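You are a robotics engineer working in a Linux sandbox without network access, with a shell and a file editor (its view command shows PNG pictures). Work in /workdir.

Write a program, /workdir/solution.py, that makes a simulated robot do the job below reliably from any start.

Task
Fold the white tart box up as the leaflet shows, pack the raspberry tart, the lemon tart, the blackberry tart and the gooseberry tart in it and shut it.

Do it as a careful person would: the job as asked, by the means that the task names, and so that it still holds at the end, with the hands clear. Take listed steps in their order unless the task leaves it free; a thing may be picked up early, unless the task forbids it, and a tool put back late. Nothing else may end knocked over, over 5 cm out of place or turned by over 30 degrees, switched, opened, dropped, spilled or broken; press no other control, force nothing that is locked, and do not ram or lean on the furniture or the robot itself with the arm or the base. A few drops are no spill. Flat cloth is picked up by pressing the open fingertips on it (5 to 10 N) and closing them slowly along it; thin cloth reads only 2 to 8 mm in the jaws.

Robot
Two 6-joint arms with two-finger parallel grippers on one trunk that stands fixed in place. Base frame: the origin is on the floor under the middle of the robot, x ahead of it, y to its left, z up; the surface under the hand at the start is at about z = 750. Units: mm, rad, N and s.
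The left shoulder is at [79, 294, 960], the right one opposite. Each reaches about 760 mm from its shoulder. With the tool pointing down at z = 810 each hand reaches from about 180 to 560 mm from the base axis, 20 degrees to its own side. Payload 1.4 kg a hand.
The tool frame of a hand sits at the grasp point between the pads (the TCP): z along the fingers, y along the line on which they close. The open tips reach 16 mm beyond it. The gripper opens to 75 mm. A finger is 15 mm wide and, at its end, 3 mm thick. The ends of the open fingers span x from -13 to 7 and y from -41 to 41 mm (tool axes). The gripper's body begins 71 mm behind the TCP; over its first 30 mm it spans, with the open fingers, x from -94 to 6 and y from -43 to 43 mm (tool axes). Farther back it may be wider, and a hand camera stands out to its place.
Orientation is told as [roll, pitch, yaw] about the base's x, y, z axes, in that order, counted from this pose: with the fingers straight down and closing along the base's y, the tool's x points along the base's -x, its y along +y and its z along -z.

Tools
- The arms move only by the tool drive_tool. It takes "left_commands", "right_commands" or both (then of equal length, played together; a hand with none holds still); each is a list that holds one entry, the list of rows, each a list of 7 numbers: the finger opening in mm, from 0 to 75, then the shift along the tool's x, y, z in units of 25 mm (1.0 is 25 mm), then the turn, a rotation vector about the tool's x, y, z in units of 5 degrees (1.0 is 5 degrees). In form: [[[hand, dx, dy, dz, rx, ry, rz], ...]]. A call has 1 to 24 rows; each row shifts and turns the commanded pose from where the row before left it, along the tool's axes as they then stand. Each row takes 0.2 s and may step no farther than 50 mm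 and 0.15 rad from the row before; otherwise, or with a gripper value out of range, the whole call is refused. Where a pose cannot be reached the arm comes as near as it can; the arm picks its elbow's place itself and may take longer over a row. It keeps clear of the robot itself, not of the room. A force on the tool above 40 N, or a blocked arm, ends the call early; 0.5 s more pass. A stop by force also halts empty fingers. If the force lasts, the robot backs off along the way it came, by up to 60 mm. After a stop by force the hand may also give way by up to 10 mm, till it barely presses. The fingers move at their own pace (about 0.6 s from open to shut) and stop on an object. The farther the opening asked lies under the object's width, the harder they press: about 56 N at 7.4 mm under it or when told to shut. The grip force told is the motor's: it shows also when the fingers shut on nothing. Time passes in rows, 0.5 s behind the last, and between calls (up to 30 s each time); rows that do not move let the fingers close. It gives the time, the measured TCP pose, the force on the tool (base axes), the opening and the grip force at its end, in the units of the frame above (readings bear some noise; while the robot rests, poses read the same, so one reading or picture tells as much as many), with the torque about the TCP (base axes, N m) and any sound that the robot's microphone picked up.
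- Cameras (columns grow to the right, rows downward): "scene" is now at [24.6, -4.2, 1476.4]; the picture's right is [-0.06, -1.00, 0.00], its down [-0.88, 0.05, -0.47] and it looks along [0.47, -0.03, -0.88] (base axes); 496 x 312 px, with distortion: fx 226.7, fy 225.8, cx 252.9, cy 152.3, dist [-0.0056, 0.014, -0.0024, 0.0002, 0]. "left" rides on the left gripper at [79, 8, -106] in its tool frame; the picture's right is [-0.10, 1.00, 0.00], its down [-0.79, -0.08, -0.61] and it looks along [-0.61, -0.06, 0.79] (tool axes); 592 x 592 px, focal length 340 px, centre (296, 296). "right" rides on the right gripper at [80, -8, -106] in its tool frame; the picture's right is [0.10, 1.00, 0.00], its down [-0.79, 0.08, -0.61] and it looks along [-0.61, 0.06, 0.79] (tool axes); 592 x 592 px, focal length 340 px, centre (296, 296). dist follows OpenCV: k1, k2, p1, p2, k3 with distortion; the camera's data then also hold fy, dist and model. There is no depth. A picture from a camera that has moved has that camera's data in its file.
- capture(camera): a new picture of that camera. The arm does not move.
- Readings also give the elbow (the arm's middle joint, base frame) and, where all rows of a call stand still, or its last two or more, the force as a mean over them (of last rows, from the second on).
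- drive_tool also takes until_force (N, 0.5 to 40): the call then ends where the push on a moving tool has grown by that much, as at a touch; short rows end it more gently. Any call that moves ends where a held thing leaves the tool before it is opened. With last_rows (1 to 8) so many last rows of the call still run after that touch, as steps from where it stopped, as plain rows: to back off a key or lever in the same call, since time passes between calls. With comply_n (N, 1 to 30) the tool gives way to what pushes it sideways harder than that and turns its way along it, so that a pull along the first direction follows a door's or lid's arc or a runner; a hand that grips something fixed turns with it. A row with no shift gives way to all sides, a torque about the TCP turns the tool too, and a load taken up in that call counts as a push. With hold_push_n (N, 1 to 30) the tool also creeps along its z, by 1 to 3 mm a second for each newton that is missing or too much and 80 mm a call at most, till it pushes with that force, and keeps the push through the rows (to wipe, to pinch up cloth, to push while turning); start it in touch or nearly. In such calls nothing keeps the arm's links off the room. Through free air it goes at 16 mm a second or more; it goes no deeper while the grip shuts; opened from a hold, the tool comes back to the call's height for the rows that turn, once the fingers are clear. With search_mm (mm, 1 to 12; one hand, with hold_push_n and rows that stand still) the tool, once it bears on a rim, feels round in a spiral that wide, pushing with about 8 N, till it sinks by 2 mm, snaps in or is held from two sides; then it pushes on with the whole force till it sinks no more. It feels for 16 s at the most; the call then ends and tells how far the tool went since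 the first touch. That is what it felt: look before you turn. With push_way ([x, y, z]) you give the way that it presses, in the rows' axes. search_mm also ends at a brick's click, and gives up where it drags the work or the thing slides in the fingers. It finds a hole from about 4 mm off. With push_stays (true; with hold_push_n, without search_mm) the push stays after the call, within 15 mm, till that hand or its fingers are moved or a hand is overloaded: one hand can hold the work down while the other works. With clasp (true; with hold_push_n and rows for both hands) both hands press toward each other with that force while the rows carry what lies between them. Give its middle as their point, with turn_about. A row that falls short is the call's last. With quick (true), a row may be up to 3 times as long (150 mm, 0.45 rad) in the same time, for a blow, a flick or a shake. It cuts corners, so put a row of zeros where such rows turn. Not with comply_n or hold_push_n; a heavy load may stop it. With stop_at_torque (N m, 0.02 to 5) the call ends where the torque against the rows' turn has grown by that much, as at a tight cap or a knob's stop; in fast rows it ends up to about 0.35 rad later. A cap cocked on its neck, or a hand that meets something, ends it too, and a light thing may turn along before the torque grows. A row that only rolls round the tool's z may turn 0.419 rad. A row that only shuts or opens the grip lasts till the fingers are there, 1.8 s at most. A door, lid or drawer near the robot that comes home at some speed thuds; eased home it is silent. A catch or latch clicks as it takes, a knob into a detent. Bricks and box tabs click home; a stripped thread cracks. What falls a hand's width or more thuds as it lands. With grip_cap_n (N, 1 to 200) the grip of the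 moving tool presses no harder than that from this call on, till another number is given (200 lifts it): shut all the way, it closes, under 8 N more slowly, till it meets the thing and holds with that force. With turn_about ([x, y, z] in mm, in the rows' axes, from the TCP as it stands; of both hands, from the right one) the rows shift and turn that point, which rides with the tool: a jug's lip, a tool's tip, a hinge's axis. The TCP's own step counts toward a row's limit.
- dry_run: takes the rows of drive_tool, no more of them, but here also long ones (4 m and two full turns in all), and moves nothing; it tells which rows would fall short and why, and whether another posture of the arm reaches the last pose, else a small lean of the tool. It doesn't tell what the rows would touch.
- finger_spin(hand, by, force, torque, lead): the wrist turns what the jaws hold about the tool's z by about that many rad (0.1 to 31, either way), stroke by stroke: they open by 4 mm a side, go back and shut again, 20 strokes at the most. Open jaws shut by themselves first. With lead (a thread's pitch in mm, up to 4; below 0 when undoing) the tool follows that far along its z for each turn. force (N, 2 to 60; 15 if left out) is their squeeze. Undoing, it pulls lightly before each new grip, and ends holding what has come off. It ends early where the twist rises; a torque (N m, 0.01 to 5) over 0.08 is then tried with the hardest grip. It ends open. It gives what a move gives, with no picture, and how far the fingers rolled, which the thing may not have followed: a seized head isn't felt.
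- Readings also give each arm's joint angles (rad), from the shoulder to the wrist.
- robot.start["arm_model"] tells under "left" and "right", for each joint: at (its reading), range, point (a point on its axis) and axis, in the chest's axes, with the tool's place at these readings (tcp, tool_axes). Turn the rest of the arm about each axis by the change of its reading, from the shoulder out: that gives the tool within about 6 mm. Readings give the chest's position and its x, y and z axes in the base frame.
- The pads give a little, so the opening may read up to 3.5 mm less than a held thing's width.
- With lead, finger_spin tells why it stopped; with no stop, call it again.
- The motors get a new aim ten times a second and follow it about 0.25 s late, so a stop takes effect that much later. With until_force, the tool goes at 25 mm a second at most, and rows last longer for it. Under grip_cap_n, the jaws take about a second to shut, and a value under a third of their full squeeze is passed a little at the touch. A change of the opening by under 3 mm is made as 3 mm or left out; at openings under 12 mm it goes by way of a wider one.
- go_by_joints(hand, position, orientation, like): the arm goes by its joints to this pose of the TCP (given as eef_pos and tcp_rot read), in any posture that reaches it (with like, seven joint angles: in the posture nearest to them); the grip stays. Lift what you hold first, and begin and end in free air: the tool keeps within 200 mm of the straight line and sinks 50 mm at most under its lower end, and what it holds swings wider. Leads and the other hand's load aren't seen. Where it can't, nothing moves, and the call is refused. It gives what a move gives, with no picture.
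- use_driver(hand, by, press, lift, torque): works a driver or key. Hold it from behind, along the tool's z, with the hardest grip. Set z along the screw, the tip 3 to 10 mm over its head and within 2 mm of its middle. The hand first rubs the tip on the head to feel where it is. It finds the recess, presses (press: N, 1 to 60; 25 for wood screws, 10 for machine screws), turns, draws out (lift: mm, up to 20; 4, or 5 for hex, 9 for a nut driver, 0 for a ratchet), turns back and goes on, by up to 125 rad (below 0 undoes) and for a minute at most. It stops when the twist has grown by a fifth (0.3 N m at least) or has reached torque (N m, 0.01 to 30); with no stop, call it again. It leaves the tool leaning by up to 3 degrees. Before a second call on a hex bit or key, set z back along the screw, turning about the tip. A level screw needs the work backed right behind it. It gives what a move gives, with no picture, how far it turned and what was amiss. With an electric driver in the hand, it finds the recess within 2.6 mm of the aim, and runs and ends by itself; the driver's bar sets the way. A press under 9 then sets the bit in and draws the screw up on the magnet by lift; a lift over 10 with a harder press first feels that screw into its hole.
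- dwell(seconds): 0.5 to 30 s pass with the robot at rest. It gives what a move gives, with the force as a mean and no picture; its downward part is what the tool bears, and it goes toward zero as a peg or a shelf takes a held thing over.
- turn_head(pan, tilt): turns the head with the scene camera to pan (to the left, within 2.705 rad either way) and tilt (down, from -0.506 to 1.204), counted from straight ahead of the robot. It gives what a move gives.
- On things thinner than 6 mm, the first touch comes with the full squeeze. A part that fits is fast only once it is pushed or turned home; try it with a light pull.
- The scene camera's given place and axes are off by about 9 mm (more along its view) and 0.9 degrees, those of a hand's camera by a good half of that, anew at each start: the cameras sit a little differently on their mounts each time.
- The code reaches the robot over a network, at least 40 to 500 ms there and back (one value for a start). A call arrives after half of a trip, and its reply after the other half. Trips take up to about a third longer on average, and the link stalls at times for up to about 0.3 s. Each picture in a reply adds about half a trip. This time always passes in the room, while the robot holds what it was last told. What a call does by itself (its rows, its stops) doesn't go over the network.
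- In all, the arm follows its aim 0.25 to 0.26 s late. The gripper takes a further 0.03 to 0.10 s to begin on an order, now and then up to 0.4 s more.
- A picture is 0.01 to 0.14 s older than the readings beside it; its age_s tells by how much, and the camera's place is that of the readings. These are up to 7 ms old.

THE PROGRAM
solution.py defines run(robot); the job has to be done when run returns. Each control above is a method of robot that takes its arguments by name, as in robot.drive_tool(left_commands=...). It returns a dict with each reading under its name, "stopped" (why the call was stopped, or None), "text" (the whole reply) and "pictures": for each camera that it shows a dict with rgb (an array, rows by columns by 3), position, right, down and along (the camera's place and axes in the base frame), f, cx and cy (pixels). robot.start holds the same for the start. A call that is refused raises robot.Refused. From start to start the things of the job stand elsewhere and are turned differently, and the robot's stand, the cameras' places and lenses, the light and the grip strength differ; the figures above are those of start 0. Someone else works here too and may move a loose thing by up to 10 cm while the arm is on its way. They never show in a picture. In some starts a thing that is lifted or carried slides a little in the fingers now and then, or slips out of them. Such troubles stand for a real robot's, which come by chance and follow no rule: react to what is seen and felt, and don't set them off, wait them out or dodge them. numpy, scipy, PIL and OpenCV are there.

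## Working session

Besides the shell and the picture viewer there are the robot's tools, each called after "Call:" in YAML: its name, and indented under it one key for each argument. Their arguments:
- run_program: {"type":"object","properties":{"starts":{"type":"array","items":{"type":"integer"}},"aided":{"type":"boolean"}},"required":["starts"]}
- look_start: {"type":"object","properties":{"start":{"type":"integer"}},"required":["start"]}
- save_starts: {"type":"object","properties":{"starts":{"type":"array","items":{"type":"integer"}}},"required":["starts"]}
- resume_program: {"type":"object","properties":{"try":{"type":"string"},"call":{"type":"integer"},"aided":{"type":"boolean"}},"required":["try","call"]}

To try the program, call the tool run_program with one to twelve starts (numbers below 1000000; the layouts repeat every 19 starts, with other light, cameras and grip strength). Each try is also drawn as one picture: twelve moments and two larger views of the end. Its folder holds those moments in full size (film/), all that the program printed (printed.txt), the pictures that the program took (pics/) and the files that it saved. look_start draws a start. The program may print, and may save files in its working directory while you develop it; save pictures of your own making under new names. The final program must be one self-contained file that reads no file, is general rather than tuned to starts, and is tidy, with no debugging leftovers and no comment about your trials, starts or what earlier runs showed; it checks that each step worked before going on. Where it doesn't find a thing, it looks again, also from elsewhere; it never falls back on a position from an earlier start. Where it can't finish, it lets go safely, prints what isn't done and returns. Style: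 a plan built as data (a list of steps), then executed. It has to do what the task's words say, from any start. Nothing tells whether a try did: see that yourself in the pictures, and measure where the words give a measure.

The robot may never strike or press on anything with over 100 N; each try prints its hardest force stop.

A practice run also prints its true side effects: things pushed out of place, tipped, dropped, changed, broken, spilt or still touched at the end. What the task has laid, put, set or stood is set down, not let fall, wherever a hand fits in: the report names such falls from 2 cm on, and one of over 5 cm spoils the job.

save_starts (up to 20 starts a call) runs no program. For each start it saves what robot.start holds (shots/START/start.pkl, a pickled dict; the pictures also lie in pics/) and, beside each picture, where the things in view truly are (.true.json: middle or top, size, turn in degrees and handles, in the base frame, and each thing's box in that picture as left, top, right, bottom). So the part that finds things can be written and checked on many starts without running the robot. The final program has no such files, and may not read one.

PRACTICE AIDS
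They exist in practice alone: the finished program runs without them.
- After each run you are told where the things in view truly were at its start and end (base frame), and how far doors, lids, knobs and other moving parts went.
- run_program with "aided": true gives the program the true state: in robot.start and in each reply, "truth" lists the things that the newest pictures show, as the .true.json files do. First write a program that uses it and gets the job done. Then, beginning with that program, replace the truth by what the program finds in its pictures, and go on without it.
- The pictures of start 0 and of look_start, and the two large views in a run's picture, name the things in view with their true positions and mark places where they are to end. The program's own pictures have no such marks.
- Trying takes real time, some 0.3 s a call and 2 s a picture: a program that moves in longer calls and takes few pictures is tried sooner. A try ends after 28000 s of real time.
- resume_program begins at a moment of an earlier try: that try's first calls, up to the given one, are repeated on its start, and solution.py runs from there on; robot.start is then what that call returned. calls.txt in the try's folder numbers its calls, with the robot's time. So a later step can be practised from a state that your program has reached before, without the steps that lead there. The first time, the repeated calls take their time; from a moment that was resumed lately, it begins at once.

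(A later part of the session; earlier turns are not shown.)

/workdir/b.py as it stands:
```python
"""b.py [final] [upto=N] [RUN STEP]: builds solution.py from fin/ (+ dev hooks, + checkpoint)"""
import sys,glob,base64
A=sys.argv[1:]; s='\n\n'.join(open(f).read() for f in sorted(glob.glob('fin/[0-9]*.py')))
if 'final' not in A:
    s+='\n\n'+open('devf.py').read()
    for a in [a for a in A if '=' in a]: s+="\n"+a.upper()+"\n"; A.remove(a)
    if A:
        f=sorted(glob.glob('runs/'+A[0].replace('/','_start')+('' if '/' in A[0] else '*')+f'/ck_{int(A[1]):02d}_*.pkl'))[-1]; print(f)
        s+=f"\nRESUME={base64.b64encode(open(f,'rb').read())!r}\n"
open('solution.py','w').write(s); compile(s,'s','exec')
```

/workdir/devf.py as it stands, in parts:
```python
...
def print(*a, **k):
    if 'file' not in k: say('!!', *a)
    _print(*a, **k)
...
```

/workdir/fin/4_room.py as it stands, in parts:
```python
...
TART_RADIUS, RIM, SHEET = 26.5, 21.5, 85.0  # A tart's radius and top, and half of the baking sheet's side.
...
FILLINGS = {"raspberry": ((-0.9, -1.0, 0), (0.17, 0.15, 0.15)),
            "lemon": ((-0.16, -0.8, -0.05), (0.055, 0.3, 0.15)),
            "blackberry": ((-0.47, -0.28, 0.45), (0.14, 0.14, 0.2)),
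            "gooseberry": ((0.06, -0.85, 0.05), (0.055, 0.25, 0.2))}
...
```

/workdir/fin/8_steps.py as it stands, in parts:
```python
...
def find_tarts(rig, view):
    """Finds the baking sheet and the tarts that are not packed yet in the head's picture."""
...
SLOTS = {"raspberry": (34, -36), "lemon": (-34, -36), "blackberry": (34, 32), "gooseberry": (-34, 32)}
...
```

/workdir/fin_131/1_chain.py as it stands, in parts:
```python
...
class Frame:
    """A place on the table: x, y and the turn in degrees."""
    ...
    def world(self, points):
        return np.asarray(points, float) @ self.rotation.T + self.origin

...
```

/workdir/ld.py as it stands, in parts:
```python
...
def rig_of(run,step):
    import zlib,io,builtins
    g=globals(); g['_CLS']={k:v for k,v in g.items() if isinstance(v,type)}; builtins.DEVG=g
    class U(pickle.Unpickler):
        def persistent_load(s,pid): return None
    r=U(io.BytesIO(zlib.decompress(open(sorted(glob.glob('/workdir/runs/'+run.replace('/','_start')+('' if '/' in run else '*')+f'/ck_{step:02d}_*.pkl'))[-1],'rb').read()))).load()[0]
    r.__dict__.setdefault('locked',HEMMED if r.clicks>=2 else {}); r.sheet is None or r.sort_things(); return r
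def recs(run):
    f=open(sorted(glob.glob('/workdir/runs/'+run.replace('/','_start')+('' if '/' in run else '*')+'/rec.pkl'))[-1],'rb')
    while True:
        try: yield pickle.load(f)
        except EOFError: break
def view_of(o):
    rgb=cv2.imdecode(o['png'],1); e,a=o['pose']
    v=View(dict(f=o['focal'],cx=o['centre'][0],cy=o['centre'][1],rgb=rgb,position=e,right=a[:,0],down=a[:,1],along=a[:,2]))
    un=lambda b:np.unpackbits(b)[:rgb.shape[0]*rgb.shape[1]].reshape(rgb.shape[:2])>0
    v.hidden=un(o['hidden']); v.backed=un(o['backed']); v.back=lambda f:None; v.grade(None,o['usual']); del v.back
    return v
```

```bash
cd /workdir && cat > t_h.py <<'EOF'
exec(open('ld.py').read())
for run in ('131/111','131/97'):
  for o in recs(run):
    if o['control']=='view' and o['camera']=='scene' and o['step'] in (16,17,18,19):
        rig=rig_of(run,o['step']); v=view_of(o); rig.box=Frame(*o['box'])
        for k in rig.tarts:
            if k not in rig.packed and k==list(FILLINGS)[o['step']-16]: rig.tarts[k]=rig.box.world(np.r_[SLOTS[k],RIM])
        find_tarts(rig,v)
        print(run,o['n'],o['step'],' '.join(f"{k[0]}{np.round(p[:2]-o['T'][k]['centre'][:2])}" for k,p in rig.tarts.items() if k not in rig.packed))
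EOF
python3 t_h.py && rm -rf fin_132 && cp -r fin fin_132 && python3 b.py tries=99 && python3 -c "print([(s,s%19) for s in (132,133,135,137,139,141,143,145,147,148,149,150)])"
```

```text
131/111 412 16 r[-12.  -2.] l[-8. -2.] b[-13.  -1.] g[-11.  -1.]
131/111 448 16 r[-11.  -3.] l[-7. -1.] b[-12.  -1.] g[-6.  0.]
131/111 452 16 r[-11.  -3.] l[-7. -1.] b[-12.  -1.] g[-6.  0.]
131/111 460 16 r[-11.  -3.] l[-7. -1.] b[-12.  -1.] g[-6.  0.]
131/111 464 16 r[-11.  -3.] l[-7. -2.] b[-12.  -1.] g[-6.  0.]
131/111 472 16 r[-11.  -3.] l[-7. -1.] b[-12.  -1.] g[-6.  0.]
131/111 476 16 r[-11.  -3.] l[-8. -2.] b[-12.  -1.] g[-6.  0.]
131/111 484 16 r[-11.  -3.] l[-7. -1.] b[-12.  -1.] g[-6.  0.]
131/111 488 16 r[-11.  -3.] l[-7. -1.] b[-12.  -1.] g[-6.  0.]
131/111 496 16 r[-11.  -3.] l[-7. -1.] b[-12.  -1.] g[-6.  0.]
131/97 399 16 r[ 3. -4.] l[ 4. -5.] b[ 4. -6.] g[ 5. -6.]
131/97 425 17 l[ 4. -5.] b[ 4. -6.] g[ 5. -6.]
131/97 451 18 b[ 4. -6.] g[ 5. -5.]
131/97 476 19 g[ 5. -5.]
[(132, 18), (133, 0), (135, 2), (137, 4), (139, 6), (141, 8), (143, 10), (145, 12), (147, 14), (148, 15), (149, 16), (150, 17)]
```

Call:
run_program:
  starts: [132,133,135,137,139,141,143,145,147,148,149,150]
  aided: true

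```text
start 132: the program ran to its end; ended at 1619 s after 614 calls; force stops 0; side effects: none; picture: runs/132_start132/film.png
truly, at the start (base frame, mm): white tart box middle [332.0, -243.0, 751.0], turned 168.0 degrees; raspberry tart middle [230.0, 67.0, 763.0], turned -16.0 degrees; white tart box inside top [332.0, -245.0, 753.0], turned 168.0 degrees; lemon tart middle [313.0, 44.0, 763.0], turned -16.0 degrees; blackberry tart middle [253.0, 150.0, 763.0], turned -16.0 degrees; gooseberry tart middle [336.0, 127.0, 763.0], turned -16.0 degrees; small baking sheet middle [283.0, 97.0, 755.0], turned -16.0 degrees; white tart box left side middle [441.0, -266.0, 751.0], turned to 0.0 degrees (shut 90.0, open 0.0); white tart box back wall middle [309.0, -357.0, 751.0], turned to -0.0 degrees (shut 90.0, open 0.0); white tart box front wall middle [356.0, -129.0, 751.0], turned to -0.0 degrees (shut 90.0, open 0.0); white tart box left back ear middle [417.0, -379.0, 751.0], turned to 0.0 degrees (shut 90.0, open 0.0); white tart box left front ear middle [465.0, -151.0, 751.0], turned to -0.0 degrees (shut 90.0, open 0.0); white tart box right side middle [224.0, -220.0, 751.0], turned to 0.0 degrees (shut 90.0, open 0.0); white tart box wall top middle [362.0, -102.0, 751.0], turned to -0.0 degrees (shut 90.0, open 0.0); white tart box inner wall middle [367.0, -75.0, 751.0], turned to 0.0 degrees (shut 90.0, open 0.0); tart box leaflet middle [613.0, -284.0, 883.0], turned -87.0 degrees
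truly, at the end (base frame, mm): white tart box middle [368.0, -160.0, 751.0], turned 173.0 degrees; raspberry tart middle [396.0, -200.0, 762.0], turned -44.0 degrees; white tart box inside top [368.0, -161.0, 753.0], turned 173.0 degrees; lemon tart middle [330.0, -190.0, 762.0], turned -13.0 degrees; blackberry tart middle [407.0, -131.0, 762.0], turned -2.0 degrees; white tart box right back ear middle [299.0, -241.0, 776.0], turned to 89.4 degrees (shut 90.0, open 0.0); white tart box back wall middle [358.0, -252.0, 776.0], turned to 87.6 degrees (shut 90.0, open 0.0); white tart box left back ear middle [417.0, -254.0, 776.0], turned to 89.4 degrees (shut 90.0, open 0.0); white tart box right lid wing middle [289.0, -155.0, 778.0], turned to 97.6 degrees (shut 90.0, open 0.0); white tart box right side middle [282.0, -150.0, 776.0], turned to 89.9 degrees (shut 90.0, open 0.0); white tart box lid middle [367.0, -167.0, 797.0], turned to 94.6 degrees (shut 90.0, open 0.0); white tart box left lid wing middle [446.0, -173.0, 778.0], turned to 98.6 degrees (shut 90.0, open 0.0); white tart box left side middle [454.0, -169.0, 776.0], turned to 89.8 degrees (shut 90.0, open 0.0); small baking sheet middle [295.0, 93.0, 755.0], turned -17.0 degrees; white tart box wall top middle [378.0, -72.0, 801.0], turned to 79.7 degrees (shut 90.0, open 0.0); white tart box lid flap middle [377.0, -80.0, 774.0], turned to 85.2 degrees (shut 90.0, open 0.0)
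truly, parts that move: white tart box left side turns from 90 (shut) to 0 (open) degrees: 0 at the start, 0 to 148.3 on the way, 89.8 at the end; white tart box back wall turns from 90 (shut) to 0 (open) degrees: -0 at the start, -2.2 to 90.5 on the way, 87.6 at the end; white tart box front wall turns from 90 (shut) to 0 (open) degrees: -0 at the start, -3.1 to 90.6 on the way, 89.5 at the end; white tart box left back ear turns from 90 (shut) to 0 (open) degrees: 0 at the start, -28.7 to 150.1 on the way, 89.4 at the end; white tart box left front ear turns from 90 (shut) to 0 (open) degrees: -0 at the start, -28.2 to 139.6 on the way, 89.6 at the end; white tart box right side turns from 90 (shut) to 0 (open) degrees: 0 at the start, 0 to 148.2 on the way, 89.9 at the end; white tart box wall top turns from 90 (shut) to 0 (open) degrees: -0 at the start, -0.1 to 102.6 on the way, 79.7 at the end; white tart box inner wall turns from 90 (shut) to 0 (open) degrees: 0 at the start, 0 to 111.3 on the way, 99.3 at the end
turn the four ears in: the box is not where it should be
The box is folded, packed and shut.

start 133: the program ran to its end; ended at 1428 s after 527 calls; force stops 0; side effects: none; picture: runs/132_start133/film.png
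truly, at the start (base frame, mm): white tart box middle [444.0, -156.0, 751.0], turned 166.0 degrees; raspberry tart middle [341.0, 183.0, 763.0], turned -32.0 degrees; white tart box inside top [444.0, -158.0, 753.0], turned 166.0 degrees; lemon tart middle [415.0, 138.0, 763.0], turned -32.0 degrees; blackberry tart middle [386.0, 256.0, 763.0], turned -32.0 degrees; gooseberry tart middle [460.0, 211.0, 763.0], turned -32.0 degrees; white tart box right side middle [336.0, -129.0, 751.0], turned to 0.0 degrees (shut 90.0, open 0.0); small baking sheet middle [401.0, 197.0, 755.0], turned -32.0 degrees; white tart box right back ear middle [309.0, -242.0, 751.0], turned to 0.0 degrees (shut 90.0, open 0.0); white tart box right front ear middle [365.0, -16.0, 751.0], turned to -0.0 degrees (shut 90.0, open 0.0); white tart box back wall middle [416.0, -269.0, 751.0], turned to -0.0 degrees (shut 90.0, open 0.0); white tart box front wall middle [472.0, -44.0, 751.0], turned to -0.0 degrees (shut 90.0, open 0.0); white tart box wall top middle [479.0, -17.0, 751.0], turned to -0.0 degrees (shut 90.0, open 0.0); white tart box inner wall middle [486.0, 10.0, 751.0], turned to 0.0 degrees (shut 90.0, open 0.0); white tart box right lid wing middle [290.0, -356.0, 751.0], turned to 0.0 degrees (shut 90.0, open 0.0); white tart box left side middle [552.0, -183.0, 751.0], turned to 0.0 degrees (shut 90.0, open 0.0)
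truly, at the end (base frame, mm): white tart box middle [393.0, -138.0, 751.0], turned 171.0 degrees; raspberry tart middle [423.0, -185.0, 762.0], turned 0.0 degrees; white tart box inside top [393.0, -139.0, 753.0], turned 171.0 degrees; lemon tart middle [356.0, -169.0, 762.0], turned -46.0 degrees; blackberry tart middle [426.0, -104.0, 762.0], turned -16.0 degrees; gooseberry tart middle [368.0, -95.0, 762.0], turned -18.0 degrees; white tart box right back ear middle [322.0, -216.0, 775.0], turned to 89.5 degrees (shut 90.0, open 0.0); white tart box back wall middle [379.0, -229.0, 776.0], turned to 87.6 degrees (shut 90.0, open 0.0); white tart box left back ear middle [437.0, -234.0, 775.0], turned to 89.5 degrees (shut 90.0, open 0.0); white tart box right lid wing middle [313.0, -130.0, 779.0], turned to 97.0 degrees (shut 90.0, open 0.0); small baking sheet middle [401.0, 197.0, 755.0], turned -32.0 degrees; white tart box lid middle [392.0, -144.0, 798.0], turned to 94.1 degrees (shut 90.0, open 0.0); white tart box right side middle [308.0, -124.0, 776.0], turned to 91.0 degrees (shut 90.0, open 0.0); white tart box left lid wing middle [470.0, -154.0, 779.0], turned to 98.5 degrees (shut 90.0, open 0.0); white tart box left side middle [478.0, -151.0, 776.0], turned to 91.4 degrees (shut 90.0, open 0.0); white tart box wall top middle [406.0, -50.0, 801.0], turned to 80.4 degrees (shut 90.0, open 0.0)
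truly, parts that move: white tart box right side turns from 90 (shut) to 0 (open) degrees: 0 at the start, 0 to 148.4 on the way, 91 at the end; white tart box right back ear turns from 90 (shut) to 0 (open) degrees: 0 at the start, -29.1 to 149 on the way, 89.5 at the end; white tart box right front ear turns from 90 (shut) to 0 (open) degrees: -0 at the start, -28.5 to 138.2 on the way, 89.6 at the end; white tart box back wall turns from 90 (shut) to 0 (open) degrees: -0 at the start, -2.2 to 90.8 on the way, 87.6 at the end; white tart box front wall turns from 90 (shut) to 0 (open) degrees: -0 at the start, -2.9 to 90.5 on the way, 89.5 at the end; white tart box wall top turns from 90 (shut) to 0 (open) degrees: -0 at the start, -0.2 to 115.6 on the way, 80.4 at the end; white tart box inner wall turns from 90 (shut) to 0 (open) degrees: 0 at the start, 0 to 110.5 on the way, 98.7 at the end; white tart box right lid wing turns from 90 (shut) to 0 (open) degrees: 0 at the start, 0 to 166.4 on the way, 97 at the end
The box is folded, packed and shut.

start 135: the program ran to its end; ended at 1728 s after 574 calls; force stops 0; side effects: none; picture: runs/132_start135/film.png
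truly, at the start (base frame, mm): white tart box middle [430.0, -143.0, 751.0], turned 162.0 degrees; raspberry tart middle [474.0, 174.0, 763.0], turned 87.0 degrees; white tart box inside top [429.0, -145.0, 753.0], turned 162.0 degrees; lemon tart middle [478.0, 260.0, 763.0], turned 87.0 degrees; blackberry tart middle [388.0, 179.0, 763.0], turned 87.0 degrees; gooseberry tart middle [392.0, 265.0, 763.0], turned 87.0 degrees; small baking sheet middle [433.0, 219.0, 755.0], turned 87.0 degrees; white tart box right side middle [324.0, -110.0, 751.0], turned to 0.0 degrees (shut 90.0, open 0.0); white tart box right front ear middle [359.0, 2.0, 751.0], turned to -0.0 degrees (shut 90.0, open 0.0); white tart box right back ear middle [289.0, -220.0, 751.0], turned to 0.0 degrees (shut 90.0, open 0.0); white tart box front wall middle [465.0, -32.0, 751.0], turned to -0.0 degrees (shut 90.0, open 0.0); white tart box wall top middle [473.0, -6.0, 751.0], turned to -0.0 degrees (shut 90.0, open 0.0); white tart box inner wall middle [481.0, 20.0, 751.0], turned to 0.0 degrees (shut 90.0, open 0.0); white tart box back wall middle [395.0, -254.0, 751.0], turned to -0.0 degrees (shut 90.0, open 0.0); white tart box right lid wing middle [264.0, -333.0, 751.0], turned to 0.0 degrees (shut 90.0, open 0.0); white tart box left side middle [536.0, -177.0, 751.0], turned to 0.0 degrees (shut 90.0, open 0.0)
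truly, at the end (base frame, mm): white tart box middle [338.0, -68.0, 751.0], turned -164.0 degrees; white tart box inside top [338.0, -70.0, 753.0], turned -164.0 degrees; white tart box right back ear middle [305.0, -169.0, 776.0], turned to 89.5 degrees (shut 90.0, open 0.0); white tart box back wall middle [362.0, -157.0, 776.0], turned to 87.6 degrees (shut 90.0, open 0.0); small baking sheet middle [433.0, 219.0, 755.0], turned 87.0 degrees; white tart box right lid wing middle [262.0, -94.0, 778.0], turned to 96.1 degrees (shut 90.0, open 0.0); white tart box right side middle [255.0, -91.0, 776.0], turned to 90.8 degrees (shut 90.0, open 0.0); white tart box lid middle [340.0, -75.0, 797.0], turned to 94.6 degrees (shut 90.0, open 0.0); white tart box wall top middle [314.0, 17.0, 801.0], turned to 80.7 degrees (shut 90.0, open 0.0); white tart box front wall middle [313.0, 20.0, 776.0], turned to 89.5 degrees (shut 90.0, open 0.0); white tart box inner wall middle [315.0, 14.0, 777.0], turned to 98.8 degrees (shut 90.0, open 0.0); white tart box right front ear middle [259.0, 2.0, 776.0], turned to 89.6 degrees (shut 90.0, open 0.0); white tart box lid flap middle [316.0, 9.0, 774.0], turned to 84.6 degrees (shut 90.0, open 0.0); white tart box left side middle [421.0, -45.0, 776.0], turned to 90.1 degrees (shut 90.0, open 0.0)
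truly, parts that move: white tart box right side turns from 90 (shut) to 0 (open) degrees: 0 at the start, 0 to 149 on the way, 90.8 at the end; white tart box right front ear turns from 90 (shut) to 0 (open) degrees: -0 at the start, -31.5 to 139.2 on the way, 89.6 at the end; white tart box right back ear turns from 90 (shut) to 0 (open) degrees: 0 at the start, -32 to 149.6 on the way, 89.5 at the end; white tart box front wall turns from 90 (shut) to 0 (open) degrees: -0 at the start, -1.2 to 90.5 on the way, 89.5 at the end; white tart box wall top turns from 90 (shut) to 0 (open) degrees: -0 at the start, -0.2 to 103.5 on the way, 80.7 at the end; white tart box inner wall turns from 90 (shut) to 0 (open) degrees: 0 at the start, 0 to 110.4 on the way, 98.8 at the end; white tart box back wall turns from 90 (shut) to 0 (open) degrees: -0 at the start, -2.1 to 90.5 on the way, 87.6 at the end; white tart box right lid wing turns from 90 (shut) to 0 (open) degrees: 0 at the start, 0 to 160.8 on the way, 96.1 at the end
bend the far wing: the box is not where it should be
fold the flap in: the box is not where it should be
The box is folded, packed and shut.

start 137: the program ran to its end; ended at 1877 s after 685 calls; force stops 0; side effects: none; picture: runs/132_start137/film.png
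truly, at the start (base frame, mm): white tart box middle [391.0, -58.0, 751.0], turned -170.0 degrees; raspberry tart middle [521.0, 241.0, 763.0], turned 82.0 degrees; white tart box inside top [391.0, -60.0, 753.0], turned -170.0 degrees; lemon tart middle [533.0, 326.0, 763.0], turned 82.0 degrees; blackberry tart middle [436.0, 253.0, 763.0], turned 82.0 degrees; gooseberry tart middle [447.0, 338.0, 763.0], turned 82.0 degrees; white tart box right side middle [282.0, -77.0, 751.0], turned to 0.0 degrees (shut 90.0, open 0.0); white tart box right front ear middle [261.0, 38.0, 751.0], turned to -0.0 degrees (shut 90.0, open 0.0); white tart box front wall middle [371.0, 57.0, 751.0], turned to -0.0 degrees (shut 90.0, open 0.0); white tart box wall top middle [366.0, 84.0, 751.0], turned to -0.0 degrees (shut 90.0, open 0.0); white tart box inner wall middle [361.0, 111.0, 751.0], turned to 0.0 degrees (shut 90.0, open 0.0); white tart box right back ear middle [302.0, -191.0, 751.0], turned to 0.0 degrees (shut 90.0, open 0.0); white tart box back wall middle [411.0, -172.0, 751.0], turned to -0.0 degrees (shut 90.0, open 0.0); white tart box left side middle [500.0, -38.0, 751.0], turned to 0.0 degrees (shut 90.0, open 0.0); white tart box left front ear middle [480.0, 77.0, 751.0], turned to -0.0 degrees (shut 90.0, open 0.0); small baking sheet middle [484.0, 290.0, 755.0], turned 82.0 degrees
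truly, at the end (base frame, mm): white tart box middle [397.0, -134.0, 751.0], turned 170.0 degrees; raspberry tart middle [425.0, -181.0, 762.0], turned 81.0 degrees; white tart box inside top [397.0, -136.0, 753.0], turned 170.0 degrees; lemon tart middle [358.0, -166.0, 762.0], turned 95.0 degrees; blackberry tart middle [436.0, -106.0, 762.0], turned 81.0 degrees; gooseberry tart middle [374.0, -93.0, 762.0], turned 80.0 degrees; white tart box right back ear middle [324.0, -211.0, 776.0], turned to 89.5 degrees (shut 90.0, open 0.0); white tart box back wall middle [381.0, -226.0, 776.0], turned to 87.5 degrees (shut 90.0, open 0.0); white tart box left back ear middle [439.0, -232.0, 775.0], turned to 89.5 degrees (shut 90.0, open 0.0); small baking sheet middle [484.0, 290.0, 755.0], turned 82.0 degrees; white tart box right lid wing middle [317.0, -124.0, 780.0], turned to 93.0 degrees (shut 90.0, open 0.0); white tart box lid middle [396.0, -141.0, 799.0], turned to 93.4 degrees (shut 90.0, open 0.0); white tart box right side middle [313.0, -119.0, 776.0], turned to 90.5 degrees (shut 90.0, open 0.0); white tart box left lid wing middle [475.0, -153.0, 780.0], turned to 98.1 degrees (shut 90.0, open 0.0); white tart box left side middle [482.0, -150.0, 776.0], turned to 91.0 degrees (shut 90.0, open 0.0); white tart box wall top middle [413.0, -47.0, 801.0], turned to 80.2 degrees (shut 90.0, open 0.0)
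truly, parts that move: white tart box right side turns from 90 (shut) to 0 (open) degrees: 0 at the start, 0 to 147.9 on the way, 90.5 at the end; white tart box right front ear turns from 90 (shut) to 0 (open) degrees: -0 at the start, -27.8 to 139.1 on the way, 89.6 at the end; white tart box front wall turns from 90 (shut) to 0 (open) degrees: -0 at the start, -2.1 to 90.5 on the way, 89.5 at the end; white tart box wall top turns from 90 (shut) to 0 (open) degrees: -0 at the start, -0.4 to 103.8 on the way, 80.2 at the end; white tart box inner wall turns from 90 (shut) to 0 (open) degrees: 0 at the start, 0 to 110.4 on the way, 98.8 at the end; white tart box right back ear turns from 90 (shut) to 0 (open) degrees: 0 at the start, -27.8 to 149.8 on the way, 89.5 at the end; white tart box back wall turns from 90 (shut) to 0 (open) degrees: -0 at the start, -3.5 to 90.5 on the way, 87.5 at the end; white tart box left side turns from 90 (shut) to 0 (open) degrees: 0 at the start, 0 to 151.6 on the way, 91 at the end
stand the other side up: the side wall does not stay up
start the near wing: the box is not where it should be
fold the flap in: the box is not where it should be
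The box is folded, packed and shut.

start 139: the program ran to its end; ended at 1574 s after 556 calls; force stops 0; side effects: none; picture: runs/132_start139/film.png
truly, at the start (base frame, mm): white tart box middle [445.0, -288.0, 751.0], turned 155.0 degrees; raspberry tart middle [396.0, 62.0, 763.0], turned -78.0 degrees; white tart box inside top [444.0, -290.0, 753.0], turned 155.0 degrees; lemon tart middle [414.0, -22.0, 763.0], turned -78.0 degrees; blackberry tart middle [480.0, 80.0, 763.0], turned -78.0 degrees; gooseberry tart middle [498.0, -5.0, 763.0], turned -78.0 degrees; white tart box right side middle [344.0, -241.0, 751.0], turned to 0.0 degrees (shut 90.0, open 0.0); white tart box right back ear middle [296.0, -346.0, 751.0], turned to 0.0 degrees (shut 90.0, open 0.0); white tart box right front ear middle [394.0, -135.0, 751.0], turned to -0.0 degrees (shut 90.0, open 0.0); white tart box back wall middle [396.0, -393.0, 751.0], turned to -0.0 degrees (shut 90.0, open 0.0); white tart box front wall middle [494.0, -183.0, 751.0], turned to -0.0 degrees (shut 90.0, open 0.0); small baking sheet middle [447.0, 29.0, 755.0], turned -78.0 degrees; white tart box wall top middle [506.0, -157.0, 751.0], turned to -0.0 degrees (shut 90.0, open 0.0); white tart box inner wall middle [517.0, -132.0, 751.0], turned to 0.0 degrees (shut 90.0, open 0.0); white tart box left side middle [546.0, -335.0, 751.0], turned to 0.0 degrees (shut 90.0, open 0.0); white tart box right lid wing middle [256.0, -454.0, 751.0], turned to 0.0 degrees (shut 90.0, open 0.0)
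truly, at the end (base frame, mm): white tart box middle [440.0, -202.0, 751.0], turned 172.0 degrees; white tart box inside top [440.0, -204.0, 753.0], turned 172.0 degrees; gooseberry tart middle [412.0, -173.0, 762.0], turned -91.0 degrees; white tart box right back ear middle [369.0, -282.0, 776.0], turned to 89.7 degrees (shut 90.0, open 0.0); white tart box back wall middle [427.0, -294.0, 776.0], turned to 87.6 degrees (shut 90.0, open 0.0); white tart box right lid wing middle [360.0, -196.0, 778.0], turned to 96.9 degrees (shut 90.0, open 0.0); white tart box right side middle [354.0, -191.0, 776.0], turned to 89.6 degrees (shut 90.0, open 0.0); white tart box lid middle [439.0, -209.0, 797.0], turned to 94.6 degrees (shut 90.0, open 0.0); white tart box left back ear middle [486.0, -298.0, 776.0], turned to 89.5 degrees (shut 90.0, open 0.0); white tart box right front ear middle [395.0, -107.0, 776.0], turned to 89.6 degrees (shut 90.0, open 0.0); white tart box left lid wing middle [518.0, -218.0, 778.0], turned to 97.9 degrees (shut 90.0, open 0.0); white tart box left side middle [525.0, -214.0, 776.0], turned to 90.5 degrees (shut 90.0, open 0.0); white tart box wall top middle [452.0, -115.0, 801.0], turned to 80.5 degrees (shut 90.0, open 0.0); white tart box lid flap middle [451.0, -123.0, 774.0], turned to 85.2 degrees (shut 90.0, open 0.0); white tart box inner wall middle [451.0, -119.0, 777.0], turned to 98.5 degrees (shut 90.0, open 0.0); white tart box front wall middle [452.0, -112.0, 776.0], turned to 89.5 degrees (shut 90.0, open 0.0)
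truly, parts that move: white tart box right side turns from 90 (shut) to 0 (open) degrees: 0 at the start, 0 to 148.1 on the way, 89.6 at the end; white tart box right back ear turns from 90 (shut) to 0 (open) degrees: 0 at the start, -28 to 149.7 on the way, 89.7 at the end; white tart box right front ear turns from 90 (shut) to 0 (open) degrees: -0 at the start, -27.8 to 138.5 on the way, 89.6 at the end; white tart box back wall turns from 90 (shut) to 0 (open) degrees: -0 at the start, -2.1 to 91.3 on the way, 87.6 at the end; white tart box front wall turns from 90 (shut) to 0 (open) degrees: -0 at the start, -1.4 to 90.5 on the way, 89.5 at the end; white tart box wall top turns from 90 (shut) to 0 (open) degrees: -0 at the start, -0.2 to 105.6 on the way, 80.5 at the end; white tart box inner wall turns from 90 (shut) to 0 (open) degrees: 0 at the start, 0 to 110.6 on the way, 98.5 at the end; white tart box left side turns from 90 (shut) to 0 (open) degrees: 0 at the start, 0 to 150.6 on the way, 90.5 at the end
The box is folded, packed and shut.

start 141: the program ran to its end; ended at 1855 s after 630 calls; force stops 0; side effects: none; picture: runs/132_start141/film.png
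truly, at the start (base frame, mm): white tart box middle [319.0, -92.0, 751.0], turned -150.0 degrees; raspberry tart middle [418.0, 313.0, 763.0], turned -164.0 degrees; white tart box inside top [320.0, -94.0, 753.0], turned -150.0 degrees; lemon tart middle [335.0, 289.0, 763.0], turned -164.0 degrees; blackberry tart middle [442.0, 230.0, 763.0], turned -164.0 degrees; gooseberry tart middle [359.0, 206.0, 763.0], turned -164.0 degrees; white tart box front wall middle [261.0, 8.0, 751.0], turned to -0.0 degrees (shut 90.0, open 0.0); white tart box wall top middle [247.0, 33.0, 751.0], turned to -0.0 degrees (shut 90.0, open 0.0); white tart box right front ear middle [164.0, -46.0, 751.0], turned to -0.0 degrees (shut 90.0, open 0.0); white tart box right side middle [223.0, -148.0, 751.0], turned to 0.0 degrees (shut 90.0, open 0.0); white tart box inner wall middle [234.0, 56.0, 751.0], turned to 0.0 degrees (shut 90.0, open 0.0); white tart box left front ear middle [357.0, 65.0, 751.0], turned to -0.0 degrees (shut 90.0, open 0.0); white tart box left side middle [416.0, -37.0, 751.0], turned to 0.0 degrees (shut 90.0, open 0.0); small baking sheet middle [388.0, 260.0, 755.0], turned -164.0 degrees; white tart box back wall middle [377.0, -193.0, 751.0], turned to -0.0 degrees (shut 90.0, open 0.0); white tart box right back ear middle [281.0, -248.0, 751.0], turned to 0.0 degrees (shut 90.0, open 0.0)
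truly, at the end (base frame, mm): white tart box middle [369.0, -119.0, 751.0], turned 174.0 degrees; white tart box right back ear middle [301.0, -201.0, 776.0], turned to 89.5 degrees (shut 90.0, open 0.0); white tart box back wall middle [359.0, -212.0, 776.0], turned to 87.5 degrees (shut 90.0, open 0.0); small baking sheet middle [388.0, 260.0, 755.0], turned -164.0 degrees; white tart box right lid wing middle [289.0, -115.0, 779.0], turned to 97.3 degrees (shut 90.0, open 0.0); white tart box lid middle [368.0, -126.0, 798.0], turned to 93.8 degrees (shut 90.0, open 0.0); white tart box right side middle [283.0, -110.0, 776.0], turned to 90.7 degrees (shut 90.0, open 0.0); white tart box left side middle [455.0, -129.0, 776.0], turned to 90.4 degrees (shut 90.0, open 0.0); white tart box right front ear middle [322.0, -25.0, 776.0], turned to 89.6 degrees (shut 90.0, open 0.0); white tart box wall top middle [378.0, -31.0, 801.0], turned to 80.0 degrees (shut 90.0, open 0.0); white tart box lid flap middle [377.0, -40.0, 776.0], turned to 85.9 degrees (shut 90.0, open 0.0); white tart box inner wall middle [378.0, -35.0, 778.0], turned to 99.0 degrees (shut 90.0, open 0.0); white tart box front wall middle [379.0, -28.0, 776.0], turned to 89.5 degrees (shut 90.0, open 0.0)
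truly, parts that move: white tart box front wall turns from 90 (shut) to 0 (open) degrees: -0 at the start, -3 to 90.6 on the way, 89.5 at the end; white tart box wall top turns from 90 (shut) to 0 (open) degrees: -0 at the start, -0.2 to 114.5 on the way, 80 at the end; white tart box right front ear turns from 90 (shut) to 0 (open) degrees: -0 at the start, -27 to 139.5 on the way, 89.6 at the end; white tart box right side turns from 90 (shut) to 0 (open) degrees: 0 at the start, 0 to 147.4 on the way, 90.7 at the end; white tart box inner wall turns from 90 (shut) to 0 (open) degrees: 0 at the start, 0 to 110.5 on the way, 99 at the end; white tart box left front ear turns from 90 (shut) to 0 (open) degrees: -0 at the start, -38.8 to 140.3 on the way, 89.6 at the end; white tart box left side turns from 90 (shut) to 0 (open) degrees: 0 at the start, 0 to 150.7 on the way, 90.4 at the end; white tart box back wall turns from 90 (shut) to 0 (open) degrees: -0 at the start, -2.1 to 90.5 on the way, 87.5 at the end
turn the four ears in: the right arm is in the robot's own way
press the near wing in: the box is not where it should be
fold the flap in: the box is not where it should be
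The box is folded, packed and shut.

start 143: the program ran to its end; ended at 2093 s after 702 calls; force stops 0; side effects: none; picture: runs/132_start143/film.png
truly, at the start (base frame, mm): white tart box middle [380.0, -71.0, 751.0], turned 178.0 degrees; raspberry tart middle [383.0, 229.0, 763.0], turned -15.0 degrees; white tart box inside top [380.0, -73.0, 753.0], turned 178.0 degrees; lemon tart middle [466.0, 207.0, 763.0], turned -15.0 degrees; blackberry tart middle [405.0, 312.0, 763.0], turned -15.0 degrees; gooseberry tart middle [488.0, 290.0, 763.0], turned -15.0 degrees; white tart box right front ear middle [273.0, 50.0, 751.0], turned to -0.0 degrees (shut 90.0, open 0.0); white tart box right side middle [269.0, -67.0, 751.0], turned to 0.0 degrees (shut 90.0, open 0.0); white tart box front wall middle [384.0, 45.0, 751.0], turned to -0.0 degrees (shut 90.0, open 0.0); white tart box wall top middle [385.0, 73.0, 751.0], turned to -0.0 degrees (shut 90.0, open 0.0); small baking sheet middle [435.0, 260.0, 755.0], turned -15.0 degrees; white tart box inner wall middle [386.0, 100.0, 751.0], turned to 0.0 degrees (shut 90.0, open 0.0); white tart box right back ear middle [264.0, -183.0, 751.0], turned to 0.0 degrees (shut 90.0, open 0.0); white tart box back wall middle [375.0, -188.0, 751.0], turned to -0.0 degrees (shut 90.0, open 0.0); white tart box left front ear middle [495.0, 42.0, 751.0], turned to -0.0 degrees (shut 90.0, open 0.0); white tart box left side middle [491.0, -76.0, 751.0], turned to 0.0 degrees (shut 90.0, open 0.0)
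truly, at the end (base frame, mm): white tart box middle [392.0, -78.0, 751.0], turned 177.0 degrees; raspberry tart middle [422.0, -114.0, 762.0], turned -15.0 degrees; white tart box inside top [392.0, -80.0, 753.0], turned 177.0 degrees; lemon tart middle [359.0, -113.0, 762.0], turned -1.0 degrees; blackberry tart middle [426.0, -48.0, 762.0], turned -90.0 degrees; gooseberry tart middle [362.0, -49.0, 762.0], turned 0.0 degrees; small baking sheet middle [435.0, 260.0, 755.0], turned -15.0 degrees; white tart box right back ear middle [330.0, -164.0, 776.0], turned to 89.5 degrees (shut 90.0, open 0.0); white tart box back wall middle [388.0, -171.0, 776.0], turned to 87.6 degrees (shut 90.0, open 0.0); white tart box right lid wing middle [312.0, -79.0, 778.0], turned to 96.6 degrees (shut 90.0, open 0.0); white tart box right side middle [306.0, -74.0, 776.0], turned to 90.9 degrees (shut 90.0, open 0.0); white tart box lid middle [392.0, -85.0, 797.0], turned to 94.4 degrees (shut 90.0, open 0.0); white tart box left lid wing middle [471.0, -86.0, 778.0], turned to 99.4 degrees (shut 90.0, open 0.0); white tart box left side middle [478.0, -82.0, 776.0], turned to 90.9 degrees (shut 90.0, open 0.0); white tart box wall top middle [396.0, 10.0, 801.0], turned to 79.8 degrees (shut 90.0, open 0.0)
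truly, parts that move: white tart box right front ear turns from 90 (shut) to 0 (open) degrees: -0 at the start, -30.2 to 138.6 on the way, 89.6 at the end; white tart box right side turns from 90 (shut) to 0 (open) degrees: 0 at the start, 0 to 148.7 on the way, 90.9 at the end; white tart box front wall turns from 90 (shut) to 0 (open) degrees: -0 at the start, -2 to 90.6 on the way, 89.5 at the end; white tart box wall top turns from 90 (shut) to 0 (open) degrees: -0 at the start, -0.3 to 105.8 on the way, 79.8 at the end; white tart box inner wall turns from 90 (shut) to 0 (open) degrees: 0 at the start, 0 to 110.4 on the way, 99.3 at the end; white tart box right back ear turns from 90 (shut) to 0 (open) degrees: 0 at the start, -30.8 to 149.9 on the way, 89.5 at the end; white tart box back wall turns from 90 (shut) to 0 (open) degrees: -0 at the start, -2.8 to 90.5 on the way, 87.6 at the end; white tart box left front ear turns from 90 (shut) to 0 (open) degrees: -0 at the start, -36.9 to 140.5 on the way, 89.6 at the end
The box is folded, packed and shut.

start 145: the program ran to its end; ended at 1548 s after 584 calls; force stops 0; side effects: none; picture: runs/132_start145/film.png
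truly, at the start (base frame, mm): white tart box middle [417.0, -142.0, 751.0], turned 159.0 degrees; raspberry tart middle [462.0, 158.0, 763.0], turned 96.0 degrees; lemon tart middle [453.0, 244.0, 763.0], turned 96.0 degrees; blackberry tart middle [376.0, 149.0, 763.0], turned 96.0 degrees; gooseberry tart middle [367.0, 235.0, 763.0], turned 96.0 degrees; white tart box right side middle [313.0, -102.0, 751.0], turned to 0.0 degrees (shut 90.0, open 0.0); small baking sheet middle [414.0, 197.0, 755.0], turned 96.0 degrees; white tart box right front ear middle [355.0, 8.0, 751.0], turned to -0.0 degrees (shut 90.0, open 0.0); white tart box right back ear middle [272.0, -210.0, 751.0], turned to 0.0 degrees (shut 90.0, open 0.0); white tart box front wall middle [459.0, -33.0, 751.0], turned to -0.0 degrees (shut 90.0, open 0.0); white tart box wall top middle [469.0, -7.0, 751.0], turned to -0.0 degrees (shut 90.0, open 0.0); white tart box inner wall middle [478.0, 19.0, 751.0], turned to 0.0 degrees (shut 90.0, open 0.0); white tart box back wall middle [376.0, -250.0, 751.0], turned to -0.0 degrees (shut 90.0, open 0.0); white tart box right lid wing middle [240.0, -321.0, 751.0], turned to 0.0 degrees (shut 90.0, open 0.0); white tart box left side middle [521.0, -181.0, 751.0], turned to 0.0 degrees (shut 90.0, open 0.0); white tart box left front ear middle [563.0, -72.0, 751.0], turned to -0.0 degrees (shut 90.0, open 0.0)
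truly, at the end (base frame, mm): white tart box middle [456.0, -147.0, 751.0], turned 170.0 degrees; raspberry tart middle [483.0, -190.0, 762.0], turned -6.0 degrees; white tart box inside top [456.0, -148.0, 753.0], turned 170.0 degrees; lemon tart middle [422.0, -179.0, 762.0], turned 99.0 degrees; blackberry tart middle [493.0, -118.0, 762.0], turned 84.0 degrees; gooseberry tart middle [432.0, -109.0, 762.0], turned 68.0 degrees; white tart box right back ear middle [383.0, -223.0, 775.0], turned to 89.5 degrees (shut 90.0, open 0.0); white tart box back wall middle [439.0, -238.0, 776.0], turned to 87.6 degrees (shut 90.0, open 0.0); small baking sheet middle [415.0, 196.0, 755.0], turned 96.0 degrees; white tart box right lid wing middle [377.0, -137.0, 778.0], turned to 97.8 degrees (shut 90.0, open 0.0); white tart box right side middle [371.0, -131.0, 776.0], turned to 91.5 degrees (shut 90.0, open 0.0); white tart box left back ear middle [498.0, -244.0, 776.0], turned to 89.5 degrees (shut 90.0, open 0.0); white tart box lid middle [455.0, -154.0, 797.0], turned to 94.4 degrees (shut 90.0, open 0.0); white tart box left lid wing middle [533.0, -165.0, 778.0], turned to 97.9 degrees (shut 90.0, open 0.0); white tart box left side middle [541.0, -162.0, 776.0], turned to 90.6 degrees (shut 90.0, open 0.0); white tart box right front ear middle [416.0, -50.0, 775.0], turned to 89.6 degrees (shut 90.0, open 0.0)
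truly, parts that move: white tart box right side turns from 90 (shut) to 0 (open) degrees: 0 at the start, 0 to 147.9 on the way, 91.5 at the end; white tart box right front ear turns from 90 (shut) to 0 (open) degrees: -0 at the start, -27.8 to 139.3 on the way, 89.6 at the end; white tart box right back ear turns from 90 (shut) to 0 (open) degrees: 0 at the start, -27.8 to 148.5 on the way, 89.5 at the end; white tart box front wall turns from 90 (shut) to 0 (open) degrees: -0 at the start, -1.5 to 90.6 on the way, 89.5 at the end; white tart box wall top turns from 90 (shut) to 0 (open) degrees: -0 at the start, -0.2 to 113 on the way, 80.2 at the end; white tart box inner wall turns from 90 (shut) to 0 (open) degrees: 0 at the start, 0 to 108.9 on the way, 98.9 at the end; white tart box back wall turns from 90 (shut) to 0 (open) degrees: -0 at the start, -2.1 to 91.2 on the way, 87.6 at the end; white tart box right lid wing turns from 90 (shut) to 0 (open) degrees: 0 at the start, 0 to 167.1 on the way, 97.8 at the end
raise the back wall: the box is not where it should be
pack the raspberry tart: stopped in row 1 (right hand): the held thing left the tool; the commanded pose is now the measured one
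The box is folded, packed and shut.

start 147: the program ran to its end; ended at 1497 s after 575 calls; force stops 0; side effects: none; picture: runs/132_start147/film.png
truly, at the start (base frame, mm): white tart box middle [350.0, -206.0, 751.0], turned 161.0 degrees; raspberry tart middle [378.0, 179.0, 763.0], turned -114.0 degrees; white tart box inside top [349.0, -208.0, 753.0], turned 161.0 degrees; lemon tart middle [343.0, 100.0, 763.0], turned -114.0 degrees; blackberry tart middle [456.0, 145.0, 763.0], turned -114.0 degrees; gooseberry tart middle [422.0, 66.0, 763.0], turned -114.0 degrees; white tart box right front ear middle [284.0, -59.0, 751.0], turned to -0.0 degrees (shut 90.0, open 0.0); white tart box front wall middle [388.0, -96.0, 751.0], turned to -0.0 degrees (shut 90.0, open 0.0); white tart box wall top middle [397.0, -70.0, 751.0], turned to -0.0 degrees (shut 90.0, open 0.0); white tart box right side middle [245.0, -170.0, 751.0], turned to 0.0 degrees (shut 90.0, open 0.0); white tart box inner wall middle [406.0, -44.0, 751.0], turned to 0.0 degrees (shut 90.0, open 0.0); small baking sheet middle [400.0, 123.0, 755.0], turned -114.0 degrees; white tart box left front ear middle [493.0, -131.0, 751.0], turned to -0.0 degrees (shut 90.0, open 0.0); white tart box left side middle [455.0, -242.0, 751.0], turned to 0.0 degrees (shut 90.0, open 0.0); white tart box right back ear middle [207.0, -279.0, 751.0], turned to 0.0 degrees (shut 90.0, open 0.0); white tart box back wall middle [312.0, -316.0, 751.0], turned to -0.0 degrees (shut 90.0, open 0.0)
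truly, at the end (base frame, mm): white tart box middle [390.0, -124.0, 751.0], turned -179.0 degrees; raspberry tart middle [414.0, -157.0, 762.0], turned -124.0 degrees; white tart box inside top [390.0, -126.0, 753.0], turned -179.0 degrees; lemon tart middle [350.0, -161.0, 762.0], turned -114.0 degrees; blackberry tart middle [423.0, -86.0, 762.0], turned -83.0 degrees; white tart box right back ear middle [332.0, -213.0, 776.0], turned to 89.4 degrees (shut 90.0, open 0.0); white tart box back wall middle [391.0, -217.0, 776.0], turned to 87.6 degrees (shut 90.0, open 0.0); white tart box right lid wing middle [311.0, -129.0, 778.0], turned to 97.7 degrees (shut 90.0, open 0.0); white tart box right side middle [304.0, -125.0, 776.0], turned to 90.1 degrees (shut 90.0, open 0.0); white tart box left back ear middle [450.0, -212.0, 776.0], turned to 89.5 degrees (shut 90.0, open 0.0); white tart box lid middle [390.0, -131.0, 797.0], turned to 94.6 degrees (shut 90.0, open 0.0); small baking sheet middle [400.0, 122.0, 755.0], turned -114.0 degrees; white tart box left side middle [477.0, -123.0, 776.0], turned to 90.6 degrees (shut 90.0, open 0.0); white tart box wall top middle [389.0, -35.0, 801.0], turned to 83.0 degrees (shut 90.0, open 0.0); white tart box lid flap middle [389.0, -43.0, 774.0], turned to 83.9 degrees (shut 90.0, open 0.0); white tart box inner wall middle [389.0, -39.0, 777.0], turned to 97.2 degrees (shut 90.0, open 0.0)
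truly, parts that move: white tart box right front ear turns from 90 (shut) to 0 (open) degrees: -0 at the start, -27.8 to 138.9 on the way, 89.6 at the end; white tart box front wall turns from 90 (shut) to 0 (open) degrees: -0 at the start, -2.4 to 90.6 on the way, 89.5 at the end; white tart box wall top turns from 90 (shut) to 0 (open) degrees: -0 at the start, -0.1 to 114.1 on the way, 83 at the end; white tart box right side turns from 90 (shut) to 0 (open) degrees: 0 at the start, 0 to 148 on the way, 90.1 at the end; white tart box inner wall turns from 90 (shut) to 0 (open) degrees: 0 at the start, 0 to 110.6 on the way, 97.2 at the end; white tart box left front ear turns from 90 (shut) to 0 (open) degrees: -0 at the start, -38.8 to 139.8 on the way, 89.6 at the end; white tart box left side turns from 90 (shut) to 0 (open) degrees: 0 at the start, 0 to 150.8 on the way, 90.6 at the end; white tart box right back ear turns from 90 (shut) to 0 (open) degrees: 0 at the start, -27.8 to 148.1 on the way, 89.4 at the end
fold the flap in: the box is not where it should be
pack the raspberry tart: stopped in row 5 (right hand): the held thing left the tool; the commanded pose is now the measured one
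The box is folded, packed and shut.

start 148: the program ran to its end; ended at 1755 s after 594 calls; force stops 0; side effects: none; picture: runs/132_start148/film.png
truly, at the start (base frame, mm): white tart box middle [446.0, -288.0, 751.0], turned -176.0 degrees; raspberry tart middle [290.0, 58.0, 763.0], turned -29.0 degrees; white tart box inside top [446.0, -290.0, 753.0], turned -176.0 degrees; lemon tart middle [365.0, 16.0, 763.0], turned -29.0 degrees; blackberry tart middle [331.0, 133.0, 763.0], turned -29.0 degrees; gooseberry tart middle [406.0, 92.0, 763.0], turned -29.0 degrees; white tart box right front ear middle [326.0, -180.0, 751.0], turned to -0.0 degrees (shut 90.0, open 0.0); white tart box right side middle [335.0, -297.0, 751.0], turned to 0.0 degrees (shut 90.0, open 0.0); white tart box front wall middle [437.0, -173.0, 751.0], turned to -0.0 degrees (shut 90.0, open 0.0); white tart box wall top middle [435.0, -145.0, 751.0], turned to -0.0 degrees (shut 90.0, open 0.0); white tart box inner wall middle [433.0, -117.0, 751.0], turned to 0.0 degrees (shut 90.0, open 0.0); white tart box left front ear middle [548.0, -163.0, 751.0], turned to -0.0 degrees (shut 90.0, open 0.0); white tart box right back ear middle [344.0, -412.0, 751.0], turned to 0.0 degrees (shut 90.0, open 0.0); white tart box left side middle [557.0, -280.0, 751.0], turned to 0.0 degrees (shut 90.0, open 0.0); white tart box back wall middle [455.0, -404.0, 751.0], turned to -0.0 degrees (shut 90.0, open 0.0); small baking sheet middle [348.0, 75.0, 755.0], turned -29.0 degrees
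truly, at the end (base frame, mm): white tart box middle [420.0, -169.0, 751.0], turned -179.0 degrees; white tart box inside top [420.0, -171.0, 753.0], turned -179.0 degrees; white tart box right back ear middle [363.0, -259.0, 776.0], turned to 89.5 degrees (shut 90.0, open 0.0); white tart box back wall middle [422.0, -262.0, 776.0], turned to 87.6 degrees (shut 90.0, open 0.0); white tart box right lid wing middle [341.0, -175.0, 778.0], turned to 97.3 degrees (shut 90.0, open 0.0); white tart box right side middle [334.0, -171.0, 776.0], turned to 90.3 degrees (shut 90.0, open 0.0); white tart box lid middle [420.0, -176.0, 797.0], turned to 94.6 degrees (shut 90.0, open 0.0); white tart box left back ear middle [480.0, -256.0, 775.0], turned to 89.5 degrees (shut 90.0, open 0.0); white tart box right front ear middle [361.0, -82.0, 776.0], turned to 89.6 degrees (shut 90.0, open 0.0); white tart box left lid wing middle [499.0, -172.0, 778.0], turned to 98.4 degrees (shut 90.0, open 0.0); white tart box wall top middle [418.0, -81.0, 801.0], turned to 80.3 degrees (shut 90.0, open 0.0); white tart box left side middle [506.0, -167.0, 776.0], turned to 91.5 degrees (shut 90.0, open 0.0); white tart box lid flap middle [418.0, -89.0, 774.0], turned to 85.2 degrees (shut 90.0, open 0.0); white tart box inner wall middle [418.0, -85.0, 778.0], turned to 98.8 degrees (shut 90.0, open 0.0); small baking sheet middle [348.0, 75.0, 755.0], turned -29.0 degrees; white tart box front wall middle [418.0, -77.0, 776.0], turned to 89.5 degrees (shut 90.0, open 0.0)
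truly, parts that move: white tart box right front ear turns from 90 (shut) to 0 (open) degrees: -0 at the start, -27.4 to 140 on the way, 89.6 at the end; white tart box right side turns from 90 (shut) to 0 (open) degrees: 0 at the start, 0 to 147.5 on the way, 90.3 at the end; white tart box front wall turns from 90 (shut) to 0 (open) degrees: -0 at the start, -1.8 to 90.6 on the way, 89.5 at the end; white tart box wall top turns from 90 (shut) to 0 (open) degrees: -0 at the start, -0.2 to 110.9 on the way, 80.3 at the end; white tart box inner wall turns from 90 (shut) to 0 (open) degrees: 0 at the start, 0 to 106.8 on the way, 98.8 at the end; white tart box left front ear turns from 90 (shut) to 0 (open) degrees: -0 at the start, -39.3 to 140.6 on the way, 89.6 at the end; white tart box right back ear turns from 90 (shut) to 0 (open) degrees: 0 at the start, -27.8 to 148.6 on the way, 89.5 at the end; white tart box left side turns from 90 (shut) to 0 (open) degrees: 0 at the start, 0 to 150.9 on the way, 91.5 at the end
start the near wing: the box is not where it should be
The box is folded, packed and shut.

start 149: the program ran to its end; ended at 1699 s after 646 calls; force stops 1, the hardest at 40 N; side effects: none; picture: runs/132_start149/film.png
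truly, at the start (base frame, mm): white tart box middle [296.0, -219.0, 751.0], turned 164.0 degrees; raspberry tart middle [491.0, 167.0, 763.0], turned -167.0 degrees; white tart box inside top [296.0, -220.0, 753.0], turned 164.0 degrees; lemon tart middle [407.0, 148.0, 763.0], turned -167.0 degrees; blackberry tart middle [511.0, 84.0, 763.0], turned -167.0 degrees; gooseberry tart middle [427.0, 64.0, 763.0], turned -167.0 degrees; small baking sheet middle [459.0, 116.0, 755.0], turned -167.0 degrees; white tart box right front ear middle [221.0, -76.0, 751.0], turned to -0.0 degrees (shut 90.0, open 0.0); white tart box front wall middle [327.0, -107.0, 751.0], turned to -0.0 degrees (shut 90.0, open 0.0); white tart box wall top middle [335.0, -80.0, 751.0], turned to -0.0 degrees (shut 90.0, open 0.0); white tart box inner wall middle [342.0, -53.0, 751.0], turned to 0.0 degrees (shut 90.0, open 0.0); white tart box right side middle [189.0, -189.0, 751.0], turned to 0.0 degrees (shut 90.0, open 0.0); white tart box left front ear middle [435.0, -135.0, 751.0], turned to -0.0 degrees (shut 90.0, open 0.0); white tart box left side middle [403.0, -248.0, 751.0], turned to 0.0 degrees (shut 90.0, open 0.0); white tart box right back ear middle [158.0, -301.0, 751.0], turned to 0.0 degrees (shut 90.0, open 0.0); white tart box back wall middle [265.0, -331.0, 751.0], turned to -0.0 degrees (shut 90.0, open 0.0)
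truly, at the end (base frame, mm): white tart box middle [366.0, -109.0, 751.0], turned -173.0 degrees; raspberry tart middle [404.0, -141.0, 762.0], turned -167.0 degrees; white tart box inside top [366.0, -111.0, 753.0], turned -173.0 degrees; lemon tart middle [334.0, -149.0, 762.0], turned 147.0 degrees; blackberry tart middle [391.0, -77.0, 762.0], turned -166.0 degrees; gooseberry tart middle [328.0, -84.0, 762.0], turned -165.0 degrees; white tart box right back ear middle [319.0, -204.0, 776.0], turned to 89.5 degrees (shut 90.0, open 0.0); white tart box back wall middle [377.0, -201.0, 776.0], turned to 87.5 degrees (shut 90.0, open 0.0); white tart box right lid wing middle [287.0, -123.0, 780.0], turned to 97.4 degrees (shut 90.0, open 0.0); white tart box right side middle [280.0, -120.0, 776.0], turned to 90.8 degrees (shut 90.0, open 0.0); white tart box left back ear middle [435.0, -189.0, 776.0], turned to 89.5 degrees (shut 90.0, open 0.0); white tart box lid middle [367.0, -116.0, 799.0], turned to 93.3 degrees (shut 90.0, open 0.0); white tart box left lid wing middle [445.0, -103.0, 780.0], turned to 98.6 degrees (shut 90.0, open 0.0); small baking sheet middle [459.0, 116.0, 755.0], turned -167.0 degrees; white tart box left side middle [451.0, -98.0, 776.0], turned to 90.9 degrees (shut 90.0, open 0.0); white tart box right front ear middle [298.0, -28.0, 776.0], turned to 89.6 degrees (shut 90.0, open 0.0)
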